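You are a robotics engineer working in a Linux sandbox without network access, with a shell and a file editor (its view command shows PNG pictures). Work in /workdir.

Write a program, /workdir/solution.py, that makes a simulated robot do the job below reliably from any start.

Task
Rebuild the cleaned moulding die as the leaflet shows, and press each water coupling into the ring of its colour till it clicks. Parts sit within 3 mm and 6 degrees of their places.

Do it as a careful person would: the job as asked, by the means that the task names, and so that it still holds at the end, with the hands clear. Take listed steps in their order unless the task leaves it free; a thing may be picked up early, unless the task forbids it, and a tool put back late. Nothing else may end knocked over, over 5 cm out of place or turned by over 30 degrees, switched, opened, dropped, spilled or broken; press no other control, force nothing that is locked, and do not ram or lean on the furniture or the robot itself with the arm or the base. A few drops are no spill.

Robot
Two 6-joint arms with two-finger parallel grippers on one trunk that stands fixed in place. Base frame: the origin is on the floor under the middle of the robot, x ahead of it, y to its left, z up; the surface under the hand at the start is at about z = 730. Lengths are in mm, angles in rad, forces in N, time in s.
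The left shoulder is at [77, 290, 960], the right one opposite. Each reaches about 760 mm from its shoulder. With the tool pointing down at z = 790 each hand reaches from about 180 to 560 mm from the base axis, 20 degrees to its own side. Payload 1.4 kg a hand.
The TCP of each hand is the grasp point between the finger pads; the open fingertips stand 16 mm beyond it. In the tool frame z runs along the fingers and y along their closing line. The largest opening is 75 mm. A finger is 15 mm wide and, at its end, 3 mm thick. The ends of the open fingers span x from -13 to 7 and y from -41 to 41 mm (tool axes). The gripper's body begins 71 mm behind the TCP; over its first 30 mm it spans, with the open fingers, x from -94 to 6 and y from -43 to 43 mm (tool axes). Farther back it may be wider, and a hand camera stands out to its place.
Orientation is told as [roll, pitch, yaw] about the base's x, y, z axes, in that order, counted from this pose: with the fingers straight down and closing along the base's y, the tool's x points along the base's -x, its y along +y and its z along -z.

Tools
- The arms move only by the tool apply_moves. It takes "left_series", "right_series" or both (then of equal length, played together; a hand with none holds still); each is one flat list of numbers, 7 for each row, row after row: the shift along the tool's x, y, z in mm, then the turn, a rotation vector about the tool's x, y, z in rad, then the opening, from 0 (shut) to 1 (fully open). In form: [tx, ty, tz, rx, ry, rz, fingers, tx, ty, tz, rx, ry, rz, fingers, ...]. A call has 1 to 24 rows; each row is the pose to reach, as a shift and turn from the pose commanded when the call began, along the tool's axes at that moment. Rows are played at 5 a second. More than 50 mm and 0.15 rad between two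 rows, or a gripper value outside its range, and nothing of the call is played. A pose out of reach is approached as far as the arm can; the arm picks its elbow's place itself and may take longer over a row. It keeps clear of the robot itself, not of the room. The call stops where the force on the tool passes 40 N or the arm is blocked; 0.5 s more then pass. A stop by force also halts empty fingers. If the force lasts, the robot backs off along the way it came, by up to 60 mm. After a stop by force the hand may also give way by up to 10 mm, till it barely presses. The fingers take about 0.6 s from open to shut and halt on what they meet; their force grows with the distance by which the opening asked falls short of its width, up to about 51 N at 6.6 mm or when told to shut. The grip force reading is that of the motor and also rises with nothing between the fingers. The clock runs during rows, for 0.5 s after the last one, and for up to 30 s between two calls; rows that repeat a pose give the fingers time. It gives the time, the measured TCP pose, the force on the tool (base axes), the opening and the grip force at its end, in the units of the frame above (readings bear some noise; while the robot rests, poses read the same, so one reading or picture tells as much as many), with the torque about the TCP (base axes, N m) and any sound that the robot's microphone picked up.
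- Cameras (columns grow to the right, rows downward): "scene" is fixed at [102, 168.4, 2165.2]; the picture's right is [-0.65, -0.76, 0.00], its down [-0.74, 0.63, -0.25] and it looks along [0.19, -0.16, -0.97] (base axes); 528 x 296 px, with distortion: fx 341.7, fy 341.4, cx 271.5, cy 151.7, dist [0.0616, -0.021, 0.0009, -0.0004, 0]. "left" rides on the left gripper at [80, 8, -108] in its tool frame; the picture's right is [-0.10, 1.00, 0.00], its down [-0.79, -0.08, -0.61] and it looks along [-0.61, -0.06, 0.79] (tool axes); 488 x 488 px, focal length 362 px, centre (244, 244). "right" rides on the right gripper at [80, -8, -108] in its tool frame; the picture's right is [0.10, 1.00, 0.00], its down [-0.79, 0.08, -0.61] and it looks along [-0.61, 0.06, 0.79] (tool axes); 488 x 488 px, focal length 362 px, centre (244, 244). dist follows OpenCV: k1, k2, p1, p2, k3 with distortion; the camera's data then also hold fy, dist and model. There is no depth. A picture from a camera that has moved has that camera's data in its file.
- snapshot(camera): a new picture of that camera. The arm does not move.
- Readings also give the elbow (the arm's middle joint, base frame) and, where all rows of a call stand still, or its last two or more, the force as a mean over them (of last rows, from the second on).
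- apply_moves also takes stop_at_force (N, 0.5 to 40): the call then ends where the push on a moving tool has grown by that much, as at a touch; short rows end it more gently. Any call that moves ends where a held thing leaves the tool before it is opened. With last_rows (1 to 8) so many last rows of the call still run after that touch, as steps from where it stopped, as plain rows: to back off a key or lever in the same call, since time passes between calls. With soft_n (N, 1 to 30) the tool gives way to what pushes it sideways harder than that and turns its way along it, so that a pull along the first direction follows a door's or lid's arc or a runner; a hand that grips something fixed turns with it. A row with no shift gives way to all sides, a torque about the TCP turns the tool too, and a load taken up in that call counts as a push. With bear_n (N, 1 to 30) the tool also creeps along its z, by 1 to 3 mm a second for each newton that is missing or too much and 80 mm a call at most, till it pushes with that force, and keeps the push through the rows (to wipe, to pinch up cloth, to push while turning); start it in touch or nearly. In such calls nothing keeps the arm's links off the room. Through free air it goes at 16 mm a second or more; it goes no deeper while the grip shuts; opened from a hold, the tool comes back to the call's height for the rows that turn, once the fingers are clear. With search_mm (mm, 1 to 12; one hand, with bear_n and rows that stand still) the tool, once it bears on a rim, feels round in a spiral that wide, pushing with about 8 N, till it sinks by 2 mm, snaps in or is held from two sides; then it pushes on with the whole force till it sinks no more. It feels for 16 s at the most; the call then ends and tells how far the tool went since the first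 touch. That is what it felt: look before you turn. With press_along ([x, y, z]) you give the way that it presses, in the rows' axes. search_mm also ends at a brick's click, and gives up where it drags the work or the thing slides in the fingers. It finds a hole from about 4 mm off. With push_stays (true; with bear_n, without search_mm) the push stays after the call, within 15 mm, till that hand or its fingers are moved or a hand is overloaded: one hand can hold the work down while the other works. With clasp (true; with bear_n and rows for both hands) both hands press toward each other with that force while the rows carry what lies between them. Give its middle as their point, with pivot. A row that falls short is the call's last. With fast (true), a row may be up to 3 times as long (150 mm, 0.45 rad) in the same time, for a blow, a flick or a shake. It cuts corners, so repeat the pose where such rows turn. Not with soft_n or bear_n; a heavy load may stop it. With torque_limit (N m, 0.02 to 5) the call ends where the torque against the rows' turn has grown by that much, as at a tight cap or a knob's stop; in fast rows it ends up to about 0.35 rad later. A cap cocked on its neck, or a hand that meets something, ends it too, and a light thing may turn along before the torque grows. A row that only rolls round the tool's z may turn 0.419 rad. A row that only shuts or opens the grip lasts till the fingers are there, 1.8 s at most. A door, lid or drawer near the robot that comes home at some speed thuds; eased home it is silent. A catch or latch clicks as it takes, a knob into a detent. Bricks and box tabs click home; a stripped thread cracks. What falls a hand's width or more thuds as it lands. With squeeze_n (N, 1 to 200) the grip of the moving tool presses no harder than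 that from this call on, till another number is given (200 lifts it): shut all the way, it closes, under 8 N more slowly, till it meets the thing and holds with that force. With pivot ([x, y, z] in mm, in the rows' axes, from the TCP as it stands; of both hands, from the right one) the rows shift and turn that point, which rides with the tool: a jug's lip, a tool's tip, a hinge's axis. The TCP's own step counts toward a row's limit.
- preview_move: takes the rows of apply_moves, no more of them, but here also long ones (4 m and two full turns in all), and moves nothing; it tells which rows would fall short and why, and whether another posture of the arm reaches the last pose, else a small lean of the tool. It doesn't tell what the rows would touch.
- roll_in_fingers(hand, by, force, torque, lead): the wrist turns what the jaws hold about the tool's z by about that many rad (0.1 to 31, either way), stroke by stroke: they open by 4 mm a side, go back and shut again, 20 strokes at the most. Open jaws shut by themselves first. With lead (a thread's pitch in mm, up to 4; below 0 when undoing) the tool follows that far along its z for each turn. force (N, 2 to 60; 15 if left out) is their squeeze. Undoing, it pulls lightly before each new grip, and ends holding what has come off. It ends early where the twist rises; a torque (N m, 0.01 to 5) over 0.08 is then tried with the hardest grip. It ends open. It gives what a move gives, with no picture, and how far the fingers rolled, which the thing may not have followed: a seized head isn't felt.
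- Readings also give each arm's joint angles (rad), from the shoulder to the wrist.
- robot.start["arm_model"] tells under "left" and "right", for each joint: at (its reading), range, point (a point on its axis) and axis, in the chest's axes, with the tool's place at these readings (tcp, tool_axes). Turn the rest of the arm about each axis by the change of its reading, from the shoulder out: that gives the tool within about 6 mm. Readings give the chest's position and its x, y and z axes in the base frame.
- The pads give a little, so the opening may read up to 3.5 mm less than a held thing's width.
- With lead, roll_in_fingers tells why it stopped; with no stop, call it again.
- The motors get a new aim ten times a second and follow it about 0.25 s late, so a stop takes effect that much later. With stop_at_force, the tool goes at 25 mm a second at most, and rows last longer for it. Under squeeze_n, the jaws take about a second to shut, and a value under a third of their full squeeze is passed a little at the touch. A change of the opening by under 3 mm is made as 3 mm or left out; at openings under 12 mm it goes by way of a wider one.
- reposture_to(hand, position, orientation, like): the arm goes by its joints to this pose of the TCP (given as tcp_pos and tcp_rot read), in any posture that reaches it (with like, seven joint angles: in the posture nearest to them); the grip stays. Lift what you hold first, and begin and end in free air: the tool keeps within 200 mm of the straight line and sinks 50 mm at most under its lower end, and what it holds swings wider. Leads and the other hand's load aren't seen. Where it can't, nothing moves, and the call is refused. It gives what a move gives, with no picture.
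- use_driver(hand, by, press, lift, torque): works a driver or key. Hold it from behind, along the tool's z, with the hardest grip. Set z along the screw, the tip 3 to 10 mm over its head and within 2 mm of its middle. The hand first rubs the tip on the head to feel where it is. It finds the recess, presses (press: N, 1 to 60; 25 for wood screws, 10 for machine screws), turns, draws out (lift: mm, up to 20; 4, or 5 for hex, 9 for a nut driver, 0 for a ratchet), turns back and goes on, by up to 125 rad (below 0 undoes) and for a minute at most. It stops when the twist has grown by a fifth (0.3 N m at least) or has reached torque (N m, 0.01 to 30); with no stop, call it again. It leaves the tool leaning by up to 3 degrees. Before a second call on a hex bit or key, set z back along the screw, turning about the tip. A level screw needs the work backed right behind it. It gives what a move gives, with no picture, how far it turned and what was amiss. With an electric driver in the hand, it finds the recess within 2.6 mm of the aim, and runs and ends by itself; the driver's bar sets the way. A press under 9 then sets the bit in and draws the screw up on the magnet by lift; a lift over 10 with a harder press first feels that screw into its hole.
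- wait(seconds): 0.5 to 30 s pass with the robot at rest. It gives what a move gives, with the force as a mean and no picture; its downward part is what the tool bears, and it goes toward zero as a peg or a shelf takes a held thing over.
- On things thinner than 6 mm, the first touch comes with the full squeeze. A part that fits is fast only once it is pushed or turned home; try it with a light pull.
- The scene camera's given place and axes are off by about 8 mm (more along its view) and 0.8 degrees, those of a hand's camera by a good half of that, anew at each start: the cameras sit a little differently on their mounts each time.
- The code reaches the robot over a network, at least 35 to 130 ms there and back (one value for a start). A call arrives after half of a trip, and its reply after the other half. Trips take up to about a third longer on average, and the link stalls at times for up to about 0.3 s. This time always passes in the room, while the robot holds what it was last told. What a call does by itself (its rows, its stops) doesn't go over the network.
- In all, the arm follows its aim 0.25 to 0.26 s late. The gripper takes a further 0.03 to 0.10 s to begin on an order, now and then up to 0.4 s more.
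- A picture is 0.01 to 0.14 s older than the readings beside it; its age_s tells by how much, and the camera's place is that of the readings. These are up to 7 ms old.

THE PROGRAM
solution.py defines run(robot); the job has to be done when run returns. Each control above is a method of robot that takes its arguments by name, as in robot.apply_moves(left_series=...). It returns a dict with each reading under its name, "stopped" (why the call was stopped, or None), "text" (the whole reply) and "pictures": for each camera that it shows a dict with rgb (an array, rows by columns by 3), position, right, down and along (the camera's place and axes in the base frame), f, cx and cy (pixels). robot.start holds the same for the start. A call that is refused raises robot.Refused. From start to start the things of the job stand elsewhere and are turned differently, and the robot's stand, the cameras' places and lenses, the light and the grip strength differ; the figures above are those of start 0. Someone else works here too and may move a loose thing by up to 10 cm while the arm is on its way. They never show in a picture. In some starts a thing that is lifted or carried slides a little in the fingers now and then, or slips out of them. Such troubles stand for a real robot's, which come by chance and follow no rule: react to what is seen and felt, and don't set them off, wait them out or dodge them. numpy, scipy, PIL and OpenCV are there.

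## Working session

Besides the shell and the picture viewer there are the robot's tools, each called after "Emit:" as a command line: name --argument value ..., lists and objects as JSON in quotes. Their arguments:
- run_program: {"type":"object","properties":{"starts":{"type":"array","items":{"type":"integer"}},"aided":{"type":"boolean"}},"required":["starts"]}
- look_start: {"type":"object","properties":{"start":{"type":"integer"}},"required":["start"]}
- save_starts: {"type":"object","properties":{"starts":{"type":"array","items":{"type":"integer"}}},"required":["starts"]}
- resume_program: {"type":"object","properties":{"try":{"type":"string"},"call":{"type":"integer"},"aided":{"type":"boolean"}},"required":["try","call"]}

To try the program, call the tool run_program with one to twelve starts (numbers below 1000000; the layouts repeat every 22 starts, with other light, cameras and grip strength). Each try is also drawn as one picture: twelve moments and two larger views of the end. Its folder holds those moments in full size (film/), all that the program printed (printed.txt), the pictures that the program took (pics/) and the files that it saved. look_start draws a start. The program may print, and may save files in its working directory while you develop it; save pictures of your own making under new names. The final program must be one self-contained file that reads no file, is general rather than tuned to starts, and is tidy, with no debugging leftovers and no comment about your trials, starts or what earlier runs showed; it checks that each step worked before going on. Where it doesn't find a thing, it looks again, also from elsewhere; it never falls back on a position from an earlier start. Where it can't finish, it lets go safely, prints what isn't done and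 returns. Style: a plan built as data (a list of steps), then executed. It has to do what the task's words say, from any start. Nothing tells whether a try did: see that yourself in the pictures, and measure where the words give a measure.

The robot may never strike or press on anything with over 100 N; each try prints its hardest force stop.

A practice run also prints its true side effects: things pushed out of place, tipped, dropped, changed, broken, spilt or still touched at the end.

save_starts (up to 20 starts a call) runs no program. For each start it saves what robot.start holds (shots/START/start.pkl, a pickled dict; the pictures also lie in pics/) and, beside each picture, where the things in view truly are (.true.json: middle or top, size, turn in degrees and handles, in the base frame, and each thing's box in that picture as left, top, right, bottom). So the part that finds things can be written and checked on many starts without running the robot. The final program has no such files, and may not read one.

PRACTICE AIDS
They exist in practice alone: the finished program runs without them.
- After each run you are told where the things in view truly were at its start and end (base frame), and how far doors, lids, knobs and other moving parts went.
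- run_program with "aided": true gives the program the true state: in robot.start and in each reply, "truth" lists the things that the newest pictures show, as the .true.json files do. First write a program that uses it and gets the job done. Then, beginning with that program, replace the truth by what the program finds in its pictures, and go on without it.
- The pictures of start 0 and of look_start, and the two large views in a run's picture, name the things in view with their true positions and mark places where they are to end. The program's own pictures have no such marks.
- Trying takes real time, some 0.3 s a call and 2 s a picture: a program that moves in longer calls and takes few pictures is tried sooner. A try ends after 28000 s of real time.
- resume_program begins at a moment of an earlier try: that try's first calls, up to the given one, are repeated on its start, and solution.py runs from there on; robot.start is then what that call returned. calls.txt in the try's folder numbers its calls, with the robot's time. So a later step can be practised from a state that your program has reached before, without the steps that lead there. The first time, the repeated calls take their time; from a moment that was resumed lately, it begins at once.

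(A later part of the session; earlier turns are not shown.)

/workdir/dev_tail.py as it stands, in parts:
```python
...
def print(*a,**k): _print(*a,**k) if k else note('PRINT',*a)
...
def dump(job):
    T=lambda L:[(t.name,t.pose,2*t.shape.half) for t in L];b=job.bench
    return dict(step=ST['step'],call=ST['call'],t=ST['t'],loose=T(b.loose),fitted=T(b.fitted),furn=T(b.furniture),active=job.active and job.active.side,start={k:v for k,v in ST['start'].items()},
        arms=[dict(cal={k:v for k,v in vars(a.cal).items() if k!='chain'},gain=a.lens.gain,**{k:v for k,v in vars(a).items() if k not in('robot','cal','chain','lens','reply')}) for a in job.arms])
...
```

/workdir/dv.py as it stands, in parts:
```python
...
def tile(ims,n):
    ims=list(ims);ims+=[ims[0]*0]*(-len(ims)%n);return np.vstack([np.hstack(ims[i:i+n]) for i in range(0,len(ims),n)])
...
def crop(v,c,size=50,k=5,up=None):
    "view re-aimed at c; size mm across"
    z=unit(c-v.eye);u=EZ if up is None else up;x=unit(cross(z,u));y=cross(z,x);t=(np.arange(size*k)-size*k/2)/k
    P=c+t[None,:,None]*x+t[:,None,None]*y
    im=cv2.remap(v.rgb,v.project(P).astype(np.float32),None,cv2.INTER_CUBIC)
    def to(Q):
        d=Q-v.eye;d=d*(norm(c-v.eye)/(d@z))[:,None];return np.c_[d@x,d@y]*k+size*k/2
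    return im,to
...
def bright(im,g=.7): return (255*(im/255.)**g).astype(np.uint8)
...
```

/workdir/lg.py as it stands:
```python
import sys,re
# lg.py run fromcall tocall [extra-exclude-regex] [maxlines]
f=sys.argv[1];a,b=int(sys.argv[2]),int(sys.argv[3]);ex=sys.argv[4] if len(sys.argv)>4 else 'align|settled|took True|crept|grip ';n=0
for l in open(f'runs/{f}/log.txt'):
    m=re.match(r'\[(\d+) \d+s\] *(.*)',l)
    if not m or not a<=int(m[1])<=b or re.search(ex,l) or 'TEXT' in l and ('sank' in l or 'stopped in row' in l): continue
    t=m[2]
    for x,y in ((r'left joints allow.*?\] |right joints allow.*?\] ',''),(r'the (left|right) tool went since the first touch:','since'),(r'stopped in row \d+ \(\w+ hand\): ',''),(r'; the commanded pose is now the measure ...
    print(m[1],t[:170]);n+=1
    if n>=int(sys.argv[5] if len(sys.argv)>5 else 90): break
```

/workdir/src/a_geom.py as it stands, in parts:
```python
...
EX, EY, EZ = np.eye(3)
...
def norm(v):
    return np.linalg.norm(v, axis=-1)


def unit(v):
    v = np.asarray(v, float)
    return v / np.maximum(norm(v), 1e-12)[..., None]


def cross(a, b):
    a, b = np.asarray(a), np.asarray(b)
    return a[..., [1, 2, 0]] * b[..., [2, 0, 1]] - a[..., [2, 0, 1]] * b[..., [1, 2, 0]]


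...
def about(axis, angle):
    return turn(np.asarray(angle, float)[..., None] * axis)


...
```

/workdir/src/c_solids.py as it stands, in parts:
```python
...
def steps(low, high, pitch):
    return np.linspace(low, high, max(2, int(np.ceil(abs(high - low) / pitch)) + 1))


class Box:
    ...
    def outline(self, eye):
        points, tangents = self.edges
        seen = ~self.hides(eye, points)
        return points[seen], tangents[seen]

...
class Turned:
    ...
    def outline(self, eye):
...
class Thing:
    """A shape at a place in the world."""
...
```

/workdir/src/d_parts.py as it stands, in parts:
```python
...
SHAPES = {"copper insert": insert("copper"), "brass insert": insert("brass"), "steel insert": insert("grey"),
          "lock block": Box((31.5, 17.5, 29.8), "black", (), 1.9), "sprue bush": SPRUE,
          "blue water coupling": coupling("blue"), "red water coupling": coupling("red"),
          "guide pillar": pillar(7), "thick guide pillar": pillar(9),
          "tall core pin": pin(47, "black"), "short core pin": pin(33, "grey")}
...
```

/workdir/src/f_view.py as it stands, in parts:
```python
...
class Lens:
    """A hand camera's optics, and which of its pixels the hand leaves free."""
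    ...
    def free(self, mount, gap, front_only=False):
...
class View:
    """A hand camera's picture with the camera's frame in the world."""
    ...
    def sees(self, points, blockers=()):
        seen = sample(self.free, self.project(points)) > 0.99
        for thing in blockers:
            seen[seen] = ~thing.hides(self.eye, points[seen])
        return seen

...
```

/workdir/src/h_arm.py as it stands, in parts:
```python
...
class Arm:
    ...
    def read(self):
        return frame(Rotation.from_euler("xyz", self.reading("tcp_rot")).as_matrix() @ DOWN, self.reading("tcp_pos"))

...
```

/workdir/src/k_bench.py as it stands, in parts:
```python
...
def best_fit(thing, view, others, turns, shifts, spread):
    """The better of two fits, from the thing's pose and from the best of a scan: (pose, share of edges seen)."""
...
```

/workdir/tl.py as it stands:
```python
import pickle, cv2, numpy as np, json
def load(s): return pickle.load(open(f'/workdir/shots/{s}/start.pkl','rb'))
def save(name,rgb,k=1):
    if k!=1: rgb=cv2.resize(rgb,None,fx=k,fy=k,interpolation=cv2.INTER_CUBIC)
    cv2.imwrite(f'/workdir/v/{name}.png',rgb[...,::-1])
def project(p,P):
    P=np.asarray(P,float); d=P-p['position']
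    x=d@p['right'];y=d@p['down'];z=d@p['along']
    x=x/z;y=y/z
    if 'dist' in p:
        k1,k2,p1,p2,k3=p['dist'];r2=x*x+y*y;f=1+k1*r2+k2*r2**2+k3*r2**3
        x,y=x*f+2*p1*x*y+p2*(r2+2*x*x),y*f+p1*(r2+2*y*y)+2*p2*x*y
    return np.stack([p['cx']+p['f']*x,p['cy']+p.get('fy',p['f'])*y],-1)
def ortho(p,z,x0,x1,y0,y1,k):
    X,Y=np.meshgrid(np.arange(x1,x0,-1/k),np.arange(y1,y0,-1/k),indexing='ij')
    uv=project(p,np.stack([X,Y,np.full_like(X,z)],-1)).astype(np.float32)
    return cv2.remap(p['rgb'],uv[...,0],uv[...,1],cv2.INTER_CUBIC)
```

```bash
cd /workdir && grep -h -i 'click\|sound\|thud' runs/017_start*/log.txt | cut -c1-260 | head -20; grep -h 'push.*True' runs/017_start*/log.txt | head; cat runs/017_start2/printed.txt | head -20 | cut -c1-300; grep -n "True\|TEXT" runs/017_start2/log.txt | sed -n '1,3p' | cut -c1-200; ls runs/017_start2 runs/017_start2/film | tr '\n' ' '
```

```text
[1734 2952s] TEXT apply_moves stopped in row 5 (right hand): the held thing left the tool; the commanded pose is now the measured one | right joints allow a turn about the tool's z of: [2.269, -1.92] heard: thud stops so far: 1 stopped in row 5 (right hand): t
[1189 1807s] TEXT apply_moves stopped in row 13 (left hand): the held thing left the tool; the commanded pose is now the measured one | left joints allow a turn about the tool's z of: [3.491, -0.698] heard: thud stops so far: 7 stopped in row 13 (left hand): t
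++++++++++++++++++++ real 3381
4:[154 228s]   align True 0 moved [0.0 -0.0 0.0]
10:[166 243s]  took True
11:[172 253s]   align True 207 moved [-0.3 -0.3 -0.1]
runs/017_start2: calls.txt ck0_148.pkl ck10_638.pkl ck11_676.pkl ck12_710.pkl ck13_807.pkl ck14_891.pkl ck15_1188.pkl ck16_1391.pkl ck17_1435.pkl ck18_1531.pkl ck19_1580.pkl ck1_187.pkl ck2_224.pkl ck3_308.pkl ck4_346.pkl ck5_379.pkl ck6_415.pkl ck7_452.pkl ck8_487.pkl ck9_559.pkl film film.png log.txt pics printed.txt recs.pkl sheet0.jpg sheet1.jpg sheet2.jpg solution.py  runs/017_start2/film: 00_0s.png 01_74s.png 02_154s.png 03_259s.png 04_498s.png 05_766s.png 06_1048s.png 07_1433s.png 08_1955s.png 09_2289s.png 10_2670s.png 11_3097s.png 
```

View /workdir/runs/017_start2/film.png

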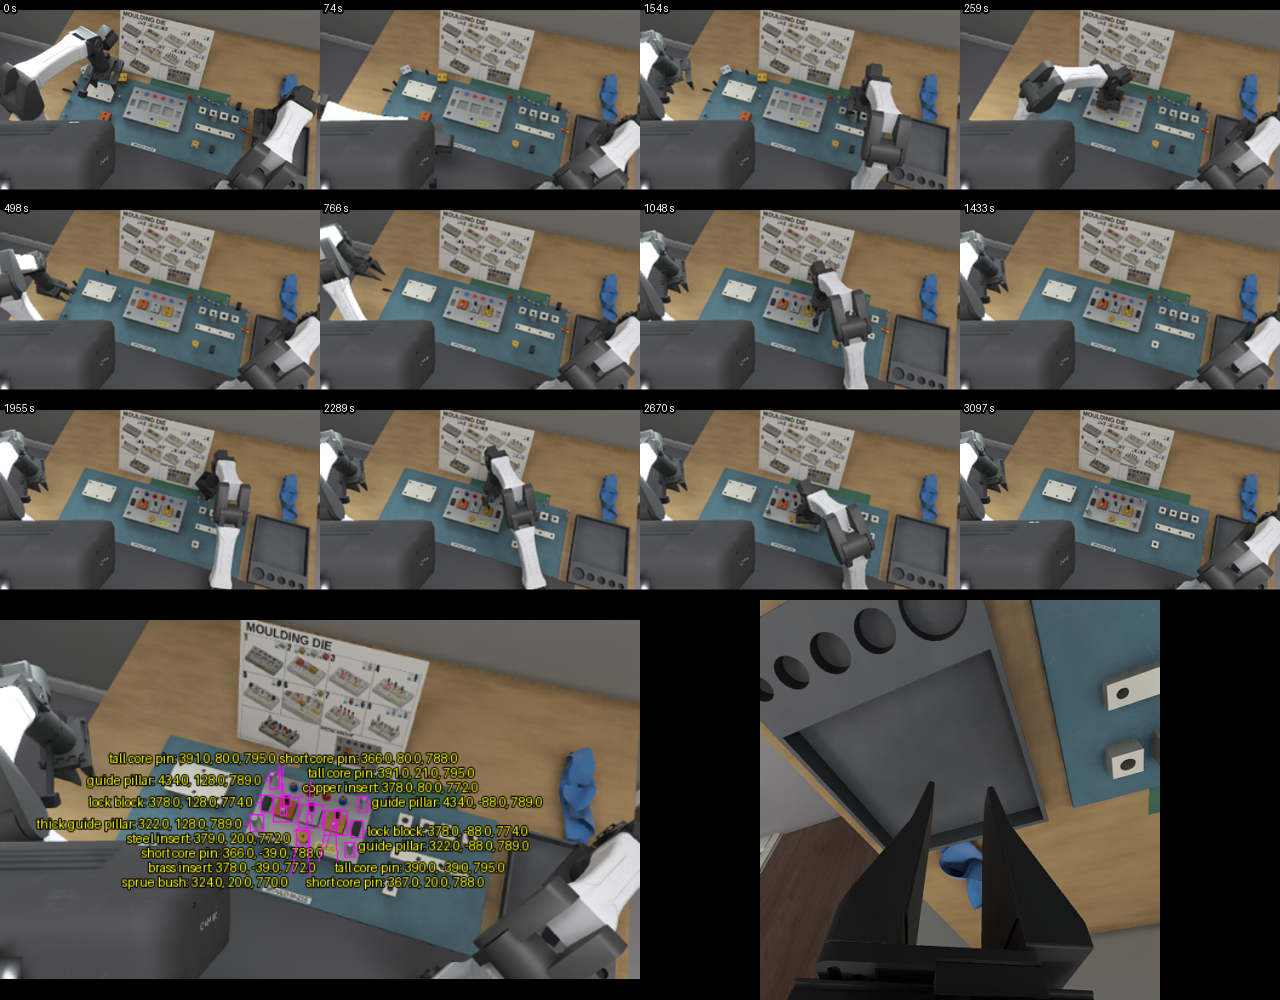

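```bash
cd /workdir && grep -v ' 0.0   0.0 ' top.txt | awk '$9>5' | head -12 | cut -c1-100; python3 lg.py 017_start3 0 1000 'align|settled|took True|crept|grip |push -(8|14|20) ' 62
```

```text
 4913 agent     20   0  691880 301196  58560 S  19.7   7.4   0:03.50 python3.13
 4968 agent     20   0  722940 331524  58832 R  84.0   8.1   0:03.35 python3.13
 4935 agent     20   0 1658524   1.1g  59168 R  98.2  27.2   0:06.08 python3.13
 4913 agent     20   0  870868 480780  58952 R  49.1  11.8   0:08.11 python3.13
 4922 agent     20   0  870780 481016  59232 R  49.1  11.8   0:09.22 python3.13
 5241 agent     20   0 1153576 767988  56048 R  98.9  18.8   0:16.13 python3.13
 5241 agent     20   0 1153576 768056  56112 R  94.1  18.8   0:36.15 python3.13
 5280 agent     20   0  613460 222320  58228 S  39.4   5.4   0:02.25 python3.13
 5321 agent     20   0  632776 241752  58332 S  44.5   5.9   0:02.52 python3.13
 5329 agent     20   0  691764 301192  58684 S   9.7   7.4   0:03.88 python3.13
 5280 agent     20   0  794744 403992  58420 R  29.6   9.9   0:05.98 python3.13
 5288 agent     20   0 1423000 833896   5712 R  72.9  20.4   0:08.32 python3.13
152 found 20 [('redC', [129, -430, -35], 0.65), ('pillar', [21, -267, 2], 0.64), ('redC', [-20, -210, -13], 0.6)] real 186
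152 STEP 0 copper insert 0 60 real 186
152 TAKE copper insert [-100 209.9 -20.2] up1.00 left risk 0.82 lean +0.26 roll +0.00 w44+9 held [5 0 21] -> [0 60 -1] 1
159 fit see 0.02 d [6.6 6.9 0] at [-93.4 216.8 -20.2] ERR [0.7 -83.2 -0.2] tilt 0/0
186 SEARCHED copper insert [-100 209.9 -20.2] new [('copper insert', [-93.4, 300.1, -19.8], 1, 0.86)] missing []
186 took
186 TAKE copper insert [-93.4 300.1 -19.8] up1.00 left risk 0.82 lean +0.26 roll +0.00 w44+9 held [5 0 21] -> [0 60 -1] 1
191 fit see 0.89 d [0 -0.8 -0.8] at [-93.4 299.3 -20.6] ERR [0.7 0.6 -0.6] tilt 0/0
209 fit hand 0.86 d [-0.5 0.1 0] at [5.7 0.1 21.9] ERR [0.9 0.4 -0.9] tilt 0/0
212 brought [0 60 -1] lean +0.26 early 0
218 enter True [0.3 0.2] depth 15.9 F [0.3 0.5 -4.2]
222 fit see 0.98 d [0 -0.1 -1.2] at [0 59.9 -2.2] ERR [1.1 0 -1.2] tilt 0/0
222 RESULT True
222 STEP 1 steel insert 0 0 real 295
222 TAKE steel insert [-100.1 369.7 -20.2] up1.00 left risk 1.00 lean +0.26 roll +0.00 w44+9 held [1 0 21] -> [0 0 -1] 1
226 fit see 0.92 d [-0.1 0.2 0.1] at [-100.1 369.9 -20.1] ERR [0.1 -0.1 -0.1] tilt 0/0
245 fit hand 0.85 d [0 0 -0.8] at [0.6 0 20.2] ERR [-0.3 0.5 0.9] tilt 0/0
249 brought [0 0 -1] lean +0.25 early 0
255 push 1.1 miss [-1 1 -6.4] F [-0.5 -0.1 4.3]
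257 FEEL moved [0.3 -2.5 -0.5] since [1.7, -0.6, 0.7]
258 fit hand 0.91 d [0.1 0 0] at [0.8 0 20.2] ERR [-0.9 0.4 0.8] tilt 2/2
258 enter False [4.6 0.3] depth -0.8 F [1.8 2.6 7.1]
258 PRINT the steel insert does not go in
261 NO ROUTE [0 4.4 47.8]
261 NO ROUTE [-163.9 -85.7 12.8]
261 NO ROUTE [-166.1 -85.7 12.8]
261 NO ROUTE [-161.9 -86.9 12.8]
261 NO ROUTE [-121.9 -26.9 12.8]
261 NO ROUTE [-128.1 -33.1 12.8]
261 PRINT no place for the steel insert as it is held
263 NO ROUTE [-123.9 -25.7 12.8]
263 NO ROUTE [-128.1 -26.9 12.8]
263 NO ROUTE [-126.1 -25.7 12.8]
263 NO ROUTE [-121.2 32.2 12.8]
263 NO ROUTE [-128.8 27.8 12.8]
263 NO ROUTE [-120.7 -28.9 12.8]
263 PRINT no place for the steel insert as it is held
265 NO ROUTE [-122.8 33.8 12.8]
265 NO ROUTE [-125 34.4 12.8]
265 NO ROUTE [-128.8 32.2 12.8]
265 NO ROUTE [-128.1 -86.9 12.8]
265 NO ROUTE [-127.2 33.8 12.8]
265 NO ROUTE [-129.3 -28.9 12.8]
265 PRINT no place for the steel insert as it is held
267 NO ROUTE [-121.9 93.1 12.8]
267 NO ROUTE [-128.1 86.9 12.8]
267 NO ROUTE [-123.9 94.3 12.8]
267 NO ROUTE [-129.4 90 12.8]
267 NO ROUTE [-126.1 94.3 12.8]
267 NO ROUTE [-128.8 92.2 12.8]
267 PRINT no place for the steel insert as it is held
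267 NO ROUTE [-100 374.5 11.4]
269 NO ROUTE [44.9 90.8 100.7]
269 NO ROUTE [-95.4 40.2 133.5]
269 NO ROUTE [-98.1 -7.6 92.2]
269 NO ROUTE [-47.1 84.2 92.2]
269 NO ROUTE [-30.6 12 100.7]
269 NO ROUTE [46.3 128.8 92.2]
269 NO ROUTE [-128.9 26.8 57.2]
269 SEARCHED steel insert [-7.4 15.4 103.7] new [] missing ['steel insert']
269 NO ROUTE [-127.5 434.3 163.7]
269 NO ROUTE [-175.8 64.5 163.7]
```

```bash
cd /workdir && X='align|settled|took|crept|grip |push -(8|14|20) |fit see 0.[6-9]|RESULT|brought|STEP'; python3 lg.py 017_start1 0 1500 "$X|fit hand 0.[6-9]" 95 | sed 's/ roll [-+]0.00//; s/ held.*->/ ->/' | cut -c1-140
```

```text
154 found 20 [] real 170
154 TAKE copper insert [111 259.1 -20.4] up1.00 left risk 0.82 lean +0.26 w44+9 -> [0 60 -1] 1
161 fit see 0.90 d [0.1 0.5 -0.2] at [111.1 259.6 -20.6] ERR [-0.4 0.4 -0.6] tilt 0/0
179 fit hand 0.93 d [-2.3 0.2 -0.8] at [2.2 0.2 20.7] ERR [0.9 -0.3 -1.6] tilt 0/0
188 enter True [0.5 -0.3] depth 17.1 F [0.9 -0.3 -3.8]
192 fit see 0.84 d [0.2 0 -1.1] at [0.2 60 -2.1] ERR [0.2 0 -1.1] tilt 0/0
192 TAKE steel insert [47.3 406.1 -20.1] up1.00 left risk 0.83 lean +0.27 w44+9 -> [0 0 -1] 1
195 fit see 0.91 d [0.4 0.8 0.5] at [47.7 406.9 -19.7] ERR [1 0.6 0.3] tilt 1/0
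214 fit hand 0.87 d [-0.3 0.3 -0.7] at [4.5 0.3 19.9] ERR [0.5 0.4 -1] tilt 1/1
223 push 1.1 miss [1 -0.4 -5.7] F [0.3 0.9 4.7]
225 FEEL moved [-1.6 -3 -16.2] since [-0.6, -2.6, -15.5] it sank and bears again, or is held from two sides
225 enter True [-1.4 -2] depth 16.8 F [0.2 0.6 0]
229 fit see 0.88 d [0.3 -0.2 -0.5] at [0.3 -0.2 -1.5] ERR [0.2 0.3 -0.5] tilt 0/0
229 TAKE brass insert [-99.9 289.9 -19.5] up1.00 left risk 1.19 lean +0.52 w44+9 -> [0 -60 -1] 1
235 fit see 0.91 d [-0.1 -0.6 -1] at [-99.9 289.3 -20.5] ERR [0.7 0.1 -0.5] tilt 0/0
253 fit hand 0.91 d [-0.1 0.1 -0.7] at [8.6 0.1 20.4] ERR [1.6 -0.3 -0.8] tilt 0/0
262 push 1.1 miss [-3 2.7 -5.1] F [-0.1 0.2 1.9]
264 FEEL moved [6.7 -7.3 -1.2] since [7.1, -7.2, 0.3]
265 fit hand 0.87 d [0.7 0 -1] at [9.3 0.1 19.4] ERR [0 -0.4 -0.4] tilt 2/2
265 enter False [12 -10.6] depth 0.4 F [-0.8 0.9 2.9]
265 PRINT the brass insert does not go in
271 fit hand 0.82 d [-0.3 0 0.5] at [9 0.1 19.9] ERR [0.8 0.2 -0.7] tilt 1/1
282 push 1.1 miss [0.1 -1 5.6] F [0.1 -1.5 -3.9]
284 FEEL moved [-0.7 -2.8 -5.1] since [0.9, -0.4, 0.2]
284 enter True [-0.5 -2.4] depth 18.2 F [-4.8 6.3 5.6]
288 fit see 0.86 d [0.5 -0.3 -0.7] at [0.5 -60.3 -1.7] ERR [-0.7 -0.5 -0.7] tilt 0/0
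288 TAKE shortP [-87 418 -18] up1.00 left risk 0.91 lean -0.13 w12+9 -> [-11.7 -60.1 15.5] 1
294 fit see 0.78 d [-0.5 0.9 0.1] at [-87.4 418.9 -17.9] ERR [1 0.3 1.1] tilt 0/0
312 fit hand 0.85 d [0.5 0.1 -1.5] at [0.1 0.1 15.7] ERR [0.2 0.4 -0.6] tilt 1/1
321 push -3.3 miss [0.4 0.3 7.9] F [0.7 -1 -0.2]
321 enter True [-0.4 0.2] depth 14.9 F [0.7 -1 -0.2]
325 fit see 0.66 d [0.2 -0.4 0.4] at [-11.5 -60.5 15.9] ERR [-0.6 0.3 0.9] tilt 0/0
325 TAKE shortP [-166.1 387.1 -17.6] up1.00 left risk 0.83 lean -0.00 w12+9 -> [-11.8 -0.2 15.5] 1
330 fit see 0.84 d [0 -0.1 0] at [-166.1 387 -17.5] ERR [0 -0.1 1.5] tilt 1/0
348 fit hand 0.59 d [-5.2 -0.2 8.3] at [-5.6 -0.2 25.3] ERR [6.3 -0.5 -9.9] tilt 4/1
350 fit hand 0.60 d [0.6 -0.3 -1] at [-5 -0.5 24.3] ERR [5.5 -0.9 -8.2] tilt 0/4
360 push -3.3 miss [-1.1 1.2 -7.2] F [-0.1 0.1 5.9]
362 FEEL moved [-1.5 2 -1.8] since [-0.7, 0.1, -0.1]
363 fit hand 0.56 d [0.2 0.1 -0.6] at [-4.7 -0.4 23.7] ERR [4.6 -0.2 -7.6] tilt 6/5
363 enter False [4.4 -2] depth 8 F [0.2 -0.3 8.3]
363 PRINT the shortP does not go in
369 fit hand 0.64 d [0.6 0 -0.6] at [-4.1 -0.4 23.1] ERR [4.4 -1.1 -7.3] tilt 1/4
379 push -3.3 miss [-1.1 2 0.7] F [-0.3 -0.1 4.5]
381 FEEL moved [-2.5 -2.3 -2.3] since [0.3, -0.8, -0.1]
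382 fit hand 0.54 d [-1.4 0.3 2] at [-5.5 0 25.1] ERR [6.1 -0.1 -9] tilt 6/4
382 enter False [5.5 -3.7] depth 9.5 F [1.5 -0.5 9.3]
382 PRINT the shortP does not go in
388 fit hand 0.52 d [0.1 0.2 -0.1] at [-5.4 0.2 25] ERR [6 -0.5 -9.2] tilt 0/4
398 push -3.3 miss [-1.2 0.1 -6] F [-2.6 1.1 5.4]
400 FEEL moved [-1.3 1.2 -1.6] since [-0.6, 0, -0.1]
401 fit hand 0.50 d [0 -0.2 -0.1] at [-5.4 0 24.9] ERR [6 0.5 -8.7] tilt 5/5
401 enter False [4 -1.5] depth 9.2 F [-0.8 -1.4 8.2]
401 PRINT the shortP does not go in
409 fit hand 0.47 d [0.7 -0.1 -3.7] at [-4.8 -0.1 21.3] ERR [5.7 -0.2 -5.4] tilt 7/4
412 fit hand 0.44 d [2 0.1 0] at [-2.8 -0.1 21.2] ERR [2.9 0.1 -5.8] tilt 3/2
415 fit hand 0.44 d [2.1 0.1 -0.2] at [-2.7 0 21] ERR [3 -0.1 -6.1] tilt 3/2
418 fit hand 0.43 d [2.1 0.1 -0.2] at [-2.6 -0.1 21] ERR [3 -0.3 -6] tilt 3/2
421 fit hand 0.37 d [2 0.2 -0.3] at [-2.7 0 21] ERR [2.8 -0.1 -5.8] tilt 3/2
424 fit hand 0.39 d [2.2 0.1 -0.4] at [-2.6 -0.1 20.9] ERR [2.7 0 -5.4] tilt 3/2
424 PRINT no place for the shortP as it is held
429 fit hand 0.44 d [2.1 0.1 -0.2] at [-2.6 0 21] ERR [3.2 0.1 -5.2] tilt 3/2
432 fit hand 0.44 d [2.1 0.1 -0.2] at [-2.7 0 21.1] ERR [3 -0.1 -6] tilt 3/2
435 fit hand 0.40 d [2 0.1 -0.2] at [-2.7 0 21.1] ERR [3.1 0 -6.1] tilt 4/2
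438 fit hand 0.46 d [2.1 0.1 -0.2] at [-2.7 0 21] ERR [2.9 0.1 -6] tilt 3/2
451 fit see 0.77 d [2.6 4.3 0.2] at [-147.4 -85.7 -18.3] ERR [-0.7 0.2 0.7] tilt 0/0
451 TAKE shortP [-147.4 -85.7 -18.3] up1.00 right risk 0.82 lean +0.00 w12+9 -> [-11.8 -0.2 15.5] 1
457 fit see 0.85 d [-0.5 -0.8 0.1] at [-147.8 -86.5 -18.2] ERR [-0.2 -0.5 0.8] tilt 0/0
477 fit hand 0.70 d [-0.1 -0.3 0.4] at [-0.4 -0.3 18.1] ERR [-0.9 -0.4 0.4] tilt 0/1
487 push -3.3 miss [0.1 0.2 7.3] F [0 -0.4 2.5]
487 enter True [-0.4 -0.3] depth 14.4 F [0 -0.4 2.5]
491 fit see 0.76 d [-0.1 0.4 0.1] at [-11.8 0.2 15.6] ERR [-0.9 -0.1 0.6] tilt 0/0
491 TAKE shortP [126.8 103.8 -18.5] up1.00 left risk 0.96 lean +0.39 w12+9 -> [-11.9 59.9 15.5] 1
498 fit see 0.86 d [1.4 0.9 0.1] at [128.2 104.7 -18.4] ERR [0.8 1.2 0.6] tilt 0/0
515 fit hand 0.70 d [-1.1 -0.1 -0.9] at [6.2 -0.1 17.4] ERR [1 0.2 -1.6] tilt 1/1
526 enter True [0.9 0] depth 15.2 F [-0.1 -1 0.6]
530 fit see 0.59 d [-0.1 0.1 -0.7] at [-11.9 60 14.8] ERR [0.1 0 -0.2] tilt 0/0
530 TAKE tallP [-171.9 428.4 -19.1] up1.00 left risk 0.83 lean +0.38 roll +0.02 w12+9 -> [12.3 -60.3 22.5] 1
535 fit see 0.66 d [0.2 -1.3 -0.2] at [-171.7 427.1 -19.4] ERR [1 -0.1 0.6] tilt 1/0
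554 fit hand 0.83 d [-0.6 -0.1 0.6] at [3.8 -0.1 15.7] ERR [1.8 0 -1.5] tilt 0/0
556 fit hand 0.84 d [-0.4 -0.1 0.5] at [3.4 -0.1 16.2] ERR [2.2 -0.2 -1.7] tilt 0/1
565 push -3.2 miss [-0.5 0.6 -4.1] F [-0.4 0.9 6]
567 FEEL moved [0.9 0.5 -15] since [1.6, 0.6, -14.7] it sank and bears again, or is held from two sides
567 enter True [2 -1.2] depth 16.9 F [-0.2 0.4 0.3]
571 fit see 0.69 d [0.1 0.1 -1] at [12.4 -60.2 21.5] ERR [-0.9 0.4 -0.5] tilt 0/0
571 TAKE tallP [-16.6 391 -10.2] up1.00 left risk 0.75 lean +0.26 w12+9 -> [12.2 -0.2 22.5] 1
576 fit see 0.79 d [-0.1 -0.3 -0.2] at [-16.7 390.8 -10.4] ERR [-0.2 -0.3 1.6] tilt 0/0
592 NO ROUTE [10.5 0.1 64.4]
595 PRINT the left hand is empty
622 SEARCHED tallP [12.1 1 47.8] new [] missing ['tallP']
622 TAKE tallP [24.5 210.5 -11.6] up1.00 left risk 0.76 lean +0.26 w12+9 -> [12.2 -0.2 22.5] 1
626 fit see 0.54 d [-0.7 0 -0.1] at [23.8 210.5 -11.8] ERR [0.4 0.3 0.2] tilt 0/0
649 SEARCHED tallP [24.5 210.5 -11.6] new [('tallP', [23.9, 210.3, -11.5], 1, 0.71), ('tallP', [44.3, 256.8, 4.9], 1, 0.67)] missing []
649 TAKE tallP [44.3 256.8 4.9] up1.00 left risk 0.76 lean +0.26 w12+9 -> [12.2 -0.2 22.5] 1
653 fit see 0.76 d [0 -0.8 -0.2] at [44.3 256 4.7] ERR [1.1 0.2 0.7] tilt 0/0
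671 fit hand 0.77 d [-1.5 0 0.2] at [-0.2 0 14.2] ERR [0.9 -0.5 -1.4] tilt 0/0
```

```bash
cd /workdir && cat > an6.py <<'E'
exec(open('dv.py').read())
from collections import defaultdict
D=defaultdict(list)
for s,lim in ((1,1200),(2,1900),(3,260),(5,950),(6,950)):
    R=pickle.load(open(f'runs/017_start{s}/recs.pkl','rb'));die=R[0]['die']
    print(s,'die',[(r['pic'],t['centre'],t.get('yaw',t.get('turn'))) for r in R[::12] for t in r['truth'] if t['name']=='die plate'][:14])
    for r in R:
        if r['pic']>lim or r['share']<.6: continue
        W=r['tool']@r['fit'] if r['tag']=='hand' else r['fit'];eye=(r['tool']@r['mount'])[:3,3]
        T=[np.array(t['centre'])-die for t in r['truth'] if t['name']==r['name']]
        if not T: continue
        e=min((W[:3,3]-t for t in T),key=norm)
        if norm(e)>4: continue
        ray=unit(W[:3,3]-eye);side=unit(cross(EZ,ray));up=cross(ray,side)
        D[r['name'].split()[-1]+r['name'][:4]*('pin' in r['name']),r['tag']+('' if r['tag']=='hand' else 'D' if abs(W[0,3])<80 and abs(W[1,3])<130 else 'M')].append([e@ray,e@side,e@up,norm(W[:3,3]-eye)])
    del R
for k in sorted(D): a=np.array(D[k]);print(k,len(a),a.mean(0).round(2),a.std(0).round(2)[:3])
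E
ulimit -v 2500000; python3 an6.py; python3 -c "
import pickle;R=pickle.load(open('/workdir/runs/017_start3/recs.pkl','rb'));print(R[3]['truth'][:2])"
```

```text
1 die [(2847, [424.0, -28.0, 755.0], -88.0)]
2 die []
3 die []
5 die []
6 die []
('block', 'hand') 18 [  1.2    0.12  -0.64 150.99] [0.92 0.56 0.66]
('block', 'seeD') 8 [  1.1    0.14  -0.65 170.95] [0.52 0.45 0.37]
('block', 'seeM') 18 [  0.45  -0.14  -0.08 171.27] [0.44 0.55 0.4 ]
('bush', 'hand') 4 [  0.52  -0.28   0.1  152.87] [1.24 0.48 0.46]
('bush', 'seeD') 4 [ -0.27   0.18   0.08 167.87] [0.77 0.26 0.73]
('bush', 'seeM') 5 [ -0.01   0.57   0.94 171.69] [1.17 0.28 0.43]
('coupling', 'hand') 2 [  0.8   -0.61  -0.26 142.5 ] [0.68 0.39 0.52]
('coupling', 'seeM') 4 [ -0.24   0.18  -0.04 163.32] [0.13 0.52 0.56]
('insert', 'hand') 17 [  0.66   0.18  -0.26 152.03] [0.77 0.3  0.31]
('insert', 'seeD') 13 [  0.99  -0.09  -0.33 169.12] [0.46 0.29 0.28]
('insert', 'seeM') 16 [  0.3    0.17   0.13 171.61] [0.66 0.48 0.65]
('pillar', 'hand') 17 [  0.16  -0.32  -0.25 141.13] [1.4  0.42 0.78]
('pillar', 'seeD') 3 [ -0.2   -0.19   0.15 177.54] [0.36 0.25 0.21]
('pillar', 'seeM') 9 [  0.07   0.11   0.53 159.81] [0.47 0.33 0.54]
('pinshor', 'hand') 11 [  0.64  -0.01  -0.27 149.81] [0.8  0.36 0.41]
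('pinshor', 'seeD') 8 [ -0.83  -0.02   0.06 169.57] [0.52 0.18 0.31]
('pinshor', 'seeM') 15 [ -0.66   0.2    0.74 170.38] [0.46 0.55 0.71]
('pintall', 'hand') 18 [  0.85  -0.04  -0.25 146.05] [1.41 0.41 0.32]
('pintall', 'seeD') 9 [  0.36  -0.06  -0.47 175.03] [0.76 0.35 0.39]
('pintall', 'seeM') 14 [  0.04  -0.02   0.72 165.91] [0.68 0.34 0.57]
[{'name': 'copper insert', 'centre': [428.0, -19.0, 772.0], 'size': [44.0, 44.0, 30.0], 'yaw': -90.0, 'tilt': 0, 'foot_top_z': [757.0, 787.0]}, {'name': 'short core pin', 'centre': [395.0, 348.0, 746.0], 'size': [12.0, 12.0, 33.0], 'yaw': 157.0, 'tilt': 0, 'foot_top_z': [730.0, 763.0]}]
```

```bash
cd /workdir && cat > an7.py <<'E'
import pickle,sys,numpy as np
for f in sys.argv[1:]:
    R=pickle.load(open(f'runs/{f}/recs.pkl','rb'));last={};o=[]
    for r in R:
        for t in r['truth'] or []:
            if 'insert' in t['name'] and t['centre'][2]==772 or 'die' in t['name']:
                v=np.r_[t['centre'][:2],t['yaw']];k=t['name']
                if k in last and np.abs(v-last[k]).max()>1.5: o.append(f"{r['pic']}:{k[:3]}{(v-last[k]).astype(int).tolist()}");last[k]=v
                last.setdefault(k,v)
    print(f,*o[:14]);del R
E
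python3 an7.py 017_start1 017_start2 017_start5 017_start6
```

```text
017_start1 1183:cop[-6, 3, 2] 1183:ste[-4, 3, 2] 1183:bra[-2, 3, 2] 1770:die[-4, 3, 2]
017_start2
017_start5 1016:ste[-2, 0, 0] 1040:cop[-8, 4, 2] 1040:ste[-4, 3, 2] 1040:bra[-3, 4, 3] 1416:bra[0, -2, -1] 1466:cop[0, -2, 0] 1549:ste[0, -2, 0] 1944:bra[0, -2, 0] 1988:cop[1, -2, 0] 2311:cop[-3, 2, 1] 2311:ste[-2, 0, 1] 2311:bra[-1, 2, 1] 3621:ste[0, 2, 0] 3730:bra[0, 2, 0]
017_start6 1403:cop[-25, 9, 7] 1403:ste[-17, 9, 7] 1403:bra[-10, 10, 7] 1850:bra[1, -2, 0] 1896:cop[1, -2, 0] 1941:ste[1, -2, 1] 2126:cop[0, -2, 0] 2126:bra[0, -2, 0] 2171:ste[0, -2, 0] 2399:cop[1, -2, 0] 2399:bra[1, -2, 1] 2445:ste[1, -2, 0] 2630:cop[0, -2, 1] 2675:bra[1, -2, 0]
```

```bash
cd /workdir && S='s/ roll [-+]0.00//'; python3 lg.py 017_start1 1075 1190 'align|settled|took' 40 | sed "$S" | cut -c1-150; echo; python3 lg.py 017_start5 985 1045 'align|settled|took' 24| sed "$S" | cut -c1-150; echo;  python3 lg.py 017_start6 1345 1410 'align|settled|took' 24| sed "$S" | cut -c1-150
```

```text
1077 crept to [139.9 -257.9 -5] miss [0.2 -0.8 0.4] F [0.6 -0.4 0.1]
1078 grip 0 gap 26.4 N 58.1 miss [0.8 -0.3 1.3]
1084 fit hand 0.89 d [-0.4 0.1 0.9] at [-0.8 0.1 22.2] ERR [0.4 0.4 -1.5] tilt 0/1
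1088 brought [-54 0 -2.5] lean -0.01 early 0
1092 crept to [-54.5 0 38.7] miss [1.4 0.4 -1.1] F [-1 -1 0]
1094 push -2.7 miss [-1.7 0.5 6.8] F [-1.4 0 -0.1]
1096 FEEL moved [0.5 -0.1 -8.3] since [-0.3, -1.2, 0.2]
1096 enter True [1.8 1.2] depth 21 F [2.1 -0.1 10.2]
1098 grip 38 gap 38.4 N 0.1 miss [0.4 0.2 1.4]
1100 fit see 0.83 d [0.1 -0.4 -0.1] at [-53.9 -0.4 -2.6] ERR [-1 0.4 -0.6] tilt 0/0
1100 RESULT True
1100 STEP 12 blueC 58 60 real 2240
1100 TAKE blueC [123.4 -77.9 -26.6] up0.01 right risk 4.27 lean +0.40 w17+9 held [-2.1 0 12.6] -> [-165 90 -26.6] 0
1104 fit see 0.77 d [-0.5 0.2 0] at [122.9 -77.8 -26.6] ERR [0 0.2 0.4] tilt 90/91
1117 crept to [117 -81 -15.8] miss [-1.7 -0.4 0.9] F [0.9 0.1 -0.6]
1118 grip 0 gap 15.4 N 58 miss [-1.4 -0.6 1.1]
1124 fit hand 0.81 d [0.1 -0.2 -0.3] at [-0.8 -0.2 10.8] ERR [0.3 -0.2 0.2] tilt 89/89
1126 brought [-165 90 -26.6] lean +0.38 early 0
1131 crept to [-167.6 86 -16.9] miss [0.2 0.1 0.2] F [0.2 -0.7 0.7]
1133 grip 26.8 gap 26.4 N 0 miss [0.2 0.1 0.1]
1135 fit see 0.75 d [-0.1 0.3 -0.1] at [-165.1 90.3 -26.7] ERR [0.2 0.2 0.3] tilt 90/90
1135 TAKE blueC [-165.1 90.3 -26.7] up-0.00 left risk 3.01 lean -0.53 w17+9 held [3.8 0 13.4] -> [58 60 7] 1
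1142 fit see 0.76 d [-1.1 -0.5 -0.1] at [-166.1 89.9 -26.7] ERR [-0.7 0.9 0.3] tilt 90/90
1154 crept to [-161.2 98.6 -17] miss [-0.2 0.5 -1] F [-1.4 1.6 1.9]
1155 grip 0 gap 15.4 N 58.1 miss [-2.4 0.9 -1]
1161 fit hand 0.75 d [0 0.3 0.2] at [3.1 0.3 14.4] ERR [1.5 -1.1 -0.7] tilt 0/1
1165 brought [58 60 7] lean +1.05 early 0
1170 crept to [59.1 70.9 29.8] miss [0.9 -0.2 -0.5] F [0.9 -0.9 -0.1]
1172 enter True [-0.5 -1.5] depth 7.1 F [-0.3 0.2 0.2]
1173 push -8 miss [0.7 0.1 5.7] F [0.8 0.2 8.4]
1174 push -14 miss [0.9 -1.4 7.1] F [-0.4 -0.8 14]
1175 push -20 miss [1.8 -1.3 9.2] F [-0.7 -1.8 18.1]
1176 push -26 miss [4 -2.8 12.2] F [0.4 -1 26.1]
1177 PRINT the left arm: the arm was blocked
1183 fit hand 0.50 d [-2.6 -0.1 4.8] at [0.5 0.1 19.1] ERR [5.9 -0.4 2.3] tilt 6/0
1185 fit hand 0.62 d [1 -0.1 -0.5] at [1.5 0 18.6] 
1187 fit hand 0.67 d [-0.3 0 0.4] at [1.2 0 19] 
1189 brought [58 60 7] lean +0.91 early 0

985 push -14 miss [1.9 -0.7 10.5] F [0.8 -1.6 12.8]
986 push -20 miss [3.9 -1.6 13.7] F [1.3 -1.5 17.9]
987 push -26 miss [4.8 -2.1 15.9] F [1.4 -5.3 21.7]
988 PRINT the left arm: the arm was blocked
994 fit hand 0.74 d [0.6 0.3 -1.4] at [3.5 0 16.3] 
996 fit hand 0.74 d [-0.3 0 0.5] at [3.2 -0.1 16.8] 
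998 brought [58 60 7] lean +1.13 early 5
1004 crept to [59.9 73.7 30.1] miss [2.1 -0.4 0.4] F [-1.4 0.2 -0.4]
1005 enter True [0.1 -0.1] depth 1.2 F [-1.6 1.8 0.3]
1006 push -8 miss [0.3 -1.4 10] F [0.1 -1.9 5.6]
1007 push -14 miss [1 -2.4 12.2] F [0.8 -1.6 10.8]
1008 push -20 miss [2.2 -2.7 14.1] F [0.6 -3.2 17.1]
1009 push -26 miss [4.3 -3.7 17.5] F [0.9 -3.5 22.1]
1010 PRINT the left arm: the arm was blocked
1016 fit hand 0.72 d [-0.1 0.1 0.1] at [3.1 0 17] 
1018 fit hand 0.72 d [-0.1 -0.1 0.2] at [3.1 -0.1 17.1] 
1020 brought [58 60 7] lean +1.13 early 5
1026 crept to [59.9 74.1 30] miss [1.8 0.3 0.6] F [-1.3 0.6 -0.2]
1028 push -3.1 miss [-0.5 -0.1 5.5] F [1 -1.5 0.5]
1028 enter True [0.3 0.4] depth 7.6 F [1 -1.5 0.5]
1029 push -8 miss [-0.1 0 10.5] F [0.5 -2.1 6.8]
1030 push -14 miss [1.5 -1.2 12.7] F [0.8 -2.4 11.9]
1031 push -20 miss [2.9 -1.9 15] F [1.7 -2.6 18.7]
1032 push -26 miss [4.4 -2.5 17.9] F [2.2 -4.1 22.1]

1347 fit see 0.72 d [0.4 0.1 -0.2] at [-163 149.6 -26.8] ERR [42.2 409.3 0.2] tilt 90/90
1358 crept to [-154.4 154.6 -17] miss [-2.8 0.6 -1.3] F [1.1 1.2 3.4]
1359 grip 0 gap 15.5 N 49.8 miss [-1.9 0 -1.2]
1365 fit hand 0.66 d [-0.6 0 -0.8] at [4.4 0 14.8] ERR [-168.6 237.4 98] tilt 1/90
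1367 fit hand 0.68 d [-2.3 -0.2 4.6] at [2.1 -0.2 19.4] 
1371 brought [58 60 7] lean +1.10 early 0
1375 crept to [48.2 73.1 30.8] miss [0 0.2 -0.9] F [-1.4 0.2 1.4]
1377 push -3.1 miss [-2.1 2.5 0.7] F [2 -1.6 1.9]
1377 enter True [2.1 -2.5] depth 7.7 F [2 -1.6 1.9]
1378 push -8 miss [-2.3 0.9 4.2] F [3.5 -2.6 5.3]
1379 PRINT the left arm: the arm was blocked
1385 fit hand 0.71 d [1.9 0 -3.7] at [4.1 -0.2 15.7] 
1388 brought [58 60 7] lean +1.09 early 0
1392 crept to [50.8 69.7 30.9] miss [1 -0.5 0.2] F [0 0.3 0]
1394 enter True [0.2 0.8] depth 8 F [-1 -0.3 0.5]
1395 push -8 miss [0.8 -0.8 3.1] F [-1.2 0.3 8.1]
1396 push -14 miss [2 -2.3 6.2] F [-1.3 0.7 14.8]
1397 PRINT the left arm: the arm was blocked
1403 fit hand 0.66 d [0 0.4 0.7] at [4.1 0.2 16.4] ERR [-194.7 216.6 114.2] tilt 3/90
1405 fit hand 0.65 d [0.2 0.1 -0.5] at [4.3 0.3 15.9] ERR [-164 242.4 105.8] tilt 2/90
1409 brought [58 60 7] lean +1.02 early 0
```

```bash
cd /workdir; ls runs/017_start2/pics | wc -l; ls runs/017_start2/pics | tail -3; grep -c snapshot runs/017_start2/calls.txt; du -sh runs; df -h /workdir | tail -1; free -m | head -2; ls shots | tr '\n' ' '; cat > an8.py <<'E'
exec(open('dv.py').read())
import os
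if not os.path.exists('cache/hand.pkl'):
    O=[]
    for s,lim in ((1,1170),(2,1900),(3,260),(5,980),(6,1360)):
        R=pickle.load(open(f'runs/017_start{s}/recs.pkl','rb'));die=R[0]['die']
        for r in R:
            if r['pic']<lim and r['tag']=='hand' and abs(r['prior'][1,3])<1e-9: r['s']=s;r['die']=die;O.append(r)
        del R
    pickle.dump(O,open('cache/hand.pkl','wb'))
O=pickle.load(open('cache/hand.pkl','rb'))
lens=Lens(dict(f=361.6,cx=244,cy=244,rgb=np.zeros((488,488,3))))
def ev(f,show=False):
    E=[]
    for r in O:
        T=[np.array(t['centre'])-r['die'] for t in r['truth'] if t['name']==r['name']]
        P=(r['tool']@r['prior'])[:3,3]
        if not T or min(norm(P-t) for t in T)>12: continue
        t=min(T,key=lambda t:norm(P-t));close=View(r['rgb'],lens,r['mount'],lens.free(r['mount'],r['gap'],True))
        held,share=f(r,close);W=r['tool']@held;e=W[:3,3]-t;h=unit(-r['tool'][:3,0]*[1,1,0]);E.append([e@h,e@cross(EZ,h),e[2],share])
        if show and (norm(e[:2])>1.6 or share<.6): print(r['s'],r['pic'],r['name'],np.round(E[-1],2),'lean',np.arcsin(-r['tool'][2,0]).round(2))
    E=np.array(E);print(len(E),'mean',E.mean(0),'std',E.std(0),'max',np.abs(E).max(0))
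ev(lambda r,c:(r['prior'],1));ev(lambda r,c:(r['fit'],r['share']))
for sp in ([2.5,.4,1.5],[1.2,.4,1.2],[.7,.4,.7],[.4,.4,.4]):
    def f(r,close):
        across=unit(cross(EY,r['prior'][:3,3]-close.eye))
        return best_fit(Thing(SHAPES[r['name']],r['prior']),close,[],about(EY,steps(-.3,.3,.05)),steps(-6,6,.7)[:,None]*across,sp+[.01,.04,.01])
    ev(f,sp[0]==1.2)
E
ulimit -v 2500000; export OMP_NUM_THREADS=1; python3 an8.py
```

```text
424
982_right.png
995_right.json
995_right.png
209
3.6G	runs
/dev/vda        252G  5.0G   77G   7% /
               total        used        free      shared  buff/cache   available
Mem:            3984         332        2865          13        1022        3651
0 1 10 11 12 13 14 15 16 17 18 19 2 3 4 5 6 7 8 9 70 mean [-0.125 -0.081 -0.815  1.   ] std [0.809 0.427 1.253 0.   ] max [2.183 1.311 3.057 1.   ]
70 mean [ 0.021 -0.061 -1.22   0.775] std [1.846 0.448 2.314 0.137] max [ 6.384  1.353 12.174  0.944]
70 mean [ 0.147 -0.061 -0.76   0.771] std [1.307 0.452 1.146 0.144] max [7.067 1.353 6.004 0.959]
1 253 brass insert [ 1.58 -0.32 -0.83  0.92] lean 0.52
1 950 lock block [-3.82 -0.68 -3.56  0.65] lean 0.0
1 1161 blue water coupling [ 1.49 -1.05 -0.72  0.75] lean 1.05
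2 511 tall core pin [-1.72 -0.14 -0.15  0.74] lean 1.05
2 1555 thick guide pillar [-2.3  -0.82  1.66  0.68] lean 0.01
2 1736 guide pillar [-1.13 -0.67  1.51  0.6 ] lean 0.13
5 330 short core pin [0.23 0.12 0.33 0.59] lean -0.0
5 391 short core pin [ 0.24 -0.97  0.1   0.54] lean -0.52
5 574 tall core pin [-0.83  0.04 -2.03  0.55] lean 0.0
5 690 tall core pin [ 0.03 -0.05  0.61  0.59] lean 0.0
6 360 short core pin [0.19 0.17 0.09 0.54] lean -0.0
6 445 short core pin [ 2.69 -0.18  0.44  0.5 ] lean 0.0
6 448 short core pin [ 1.9  -0.25 -0.35  0.27] lean 0.01
6 451 short core pin [-6.9  -0.35 -6.28  0.36] lean 0.01
6 602 short core pin [-0.58 -0.04 -0.14  0.55] lean -0.0
70 mean [ 0.071 -0.058 -0.749  0.774] std [1.247 0.454 1.146 0.14 ] max [6.904 1.321 6.275 0.959]
70 mean [ 0.042 -0.062 -0.705  0.762] std [1.218 0.453 1.156 0.144] max [6.849 1.258 6.255 0.959]
70 mean [ 0.035 -0.077 -0.674  0.754] std [1.229 0.449 1.201 0.145] max [6.701 1.23  6.208 0.967]
```

```bash
cd /workdir && cat > an9.py <<'E'
exec(open('dv.py').read())
O=pickle.load(open('cache/hand.pkl','rb'));lens=Lens(dict(f=361.6,cx=244,cy=244,rgb=np.zeros((488,488,3))));ims=[]
for r in O:
    if (r['s'],r['pic']) in [(6,445),(6,451),(1,950),(2,1555),(2,1736),(5,391),(5,574),(1,348),(1,1161),(2,511)]:
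        close=View(r['rgb'],lens,r['mount'],lens.free(r['mount'],r['gap'],True));sh=SHAPES[r['name']];sz=90 if 'pillar' in r['name'] else 60
        im,to=crop(close,r['prior'][:3,3],sz,240//sz+(sz==90),up=-EZ);im=bright(im)
        for P,c in ((r['prior'],(255,0,0)),(r['fit'],(0,255,0))):
            p=Thing(sh,P).outline(close.eye)[0][::2];p=p[close.sees(p)]
            for q in np.rint(to(p)).astype(int):
                if 0<=q.min() and q.max()<im.shape[0]: im[q[1],q[0]]=c
        im=cv2.resize(im,(240,240));cv2.putText(im,f"{r['s']} {r['pic']} gap{r['gap']}",(2,12),0,.45,(255,255,0));ims.append(im)
save(tile(ims,5),'a')
E
python3 an9.py; grep -n "def save" -A4 tl.py
```

```text
3:def save(name,rgb,k=1):
4-    if k!=1: rgb=cv2.resize(rgb,None,fx=k,fy=k,interpolation=cv2.INTER_CUBIC)
5-    cv2.imwrite(f'/workdir/v/{name}.png',rgb[...,::-1])
6-def project(p,P):
7-    P=np.asarray(P,float); d=P-p['position']Traceback (most recent call last):
  File "/workdir/an9.py", line 12, in <module>
    save(tile(ims,5),'a')
    ~~~~^^^^^^^^^^^^^^^^^
  File "/workdir/tl.py", line 5, in save
    cv2.imwrite(f'/workdir/v/{name}.png',rgb[...,::-1])
                                         ~~~^^^^^^^^^^
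TypeError: string indices must be integers, not 'tuple'
```

```bash
cd /workdir && sed -i "s/save(tile(ims,5),'a')/save('a',tile(ims,5))/" an9.py && python3 an9.py
```

```text
(no output)
```

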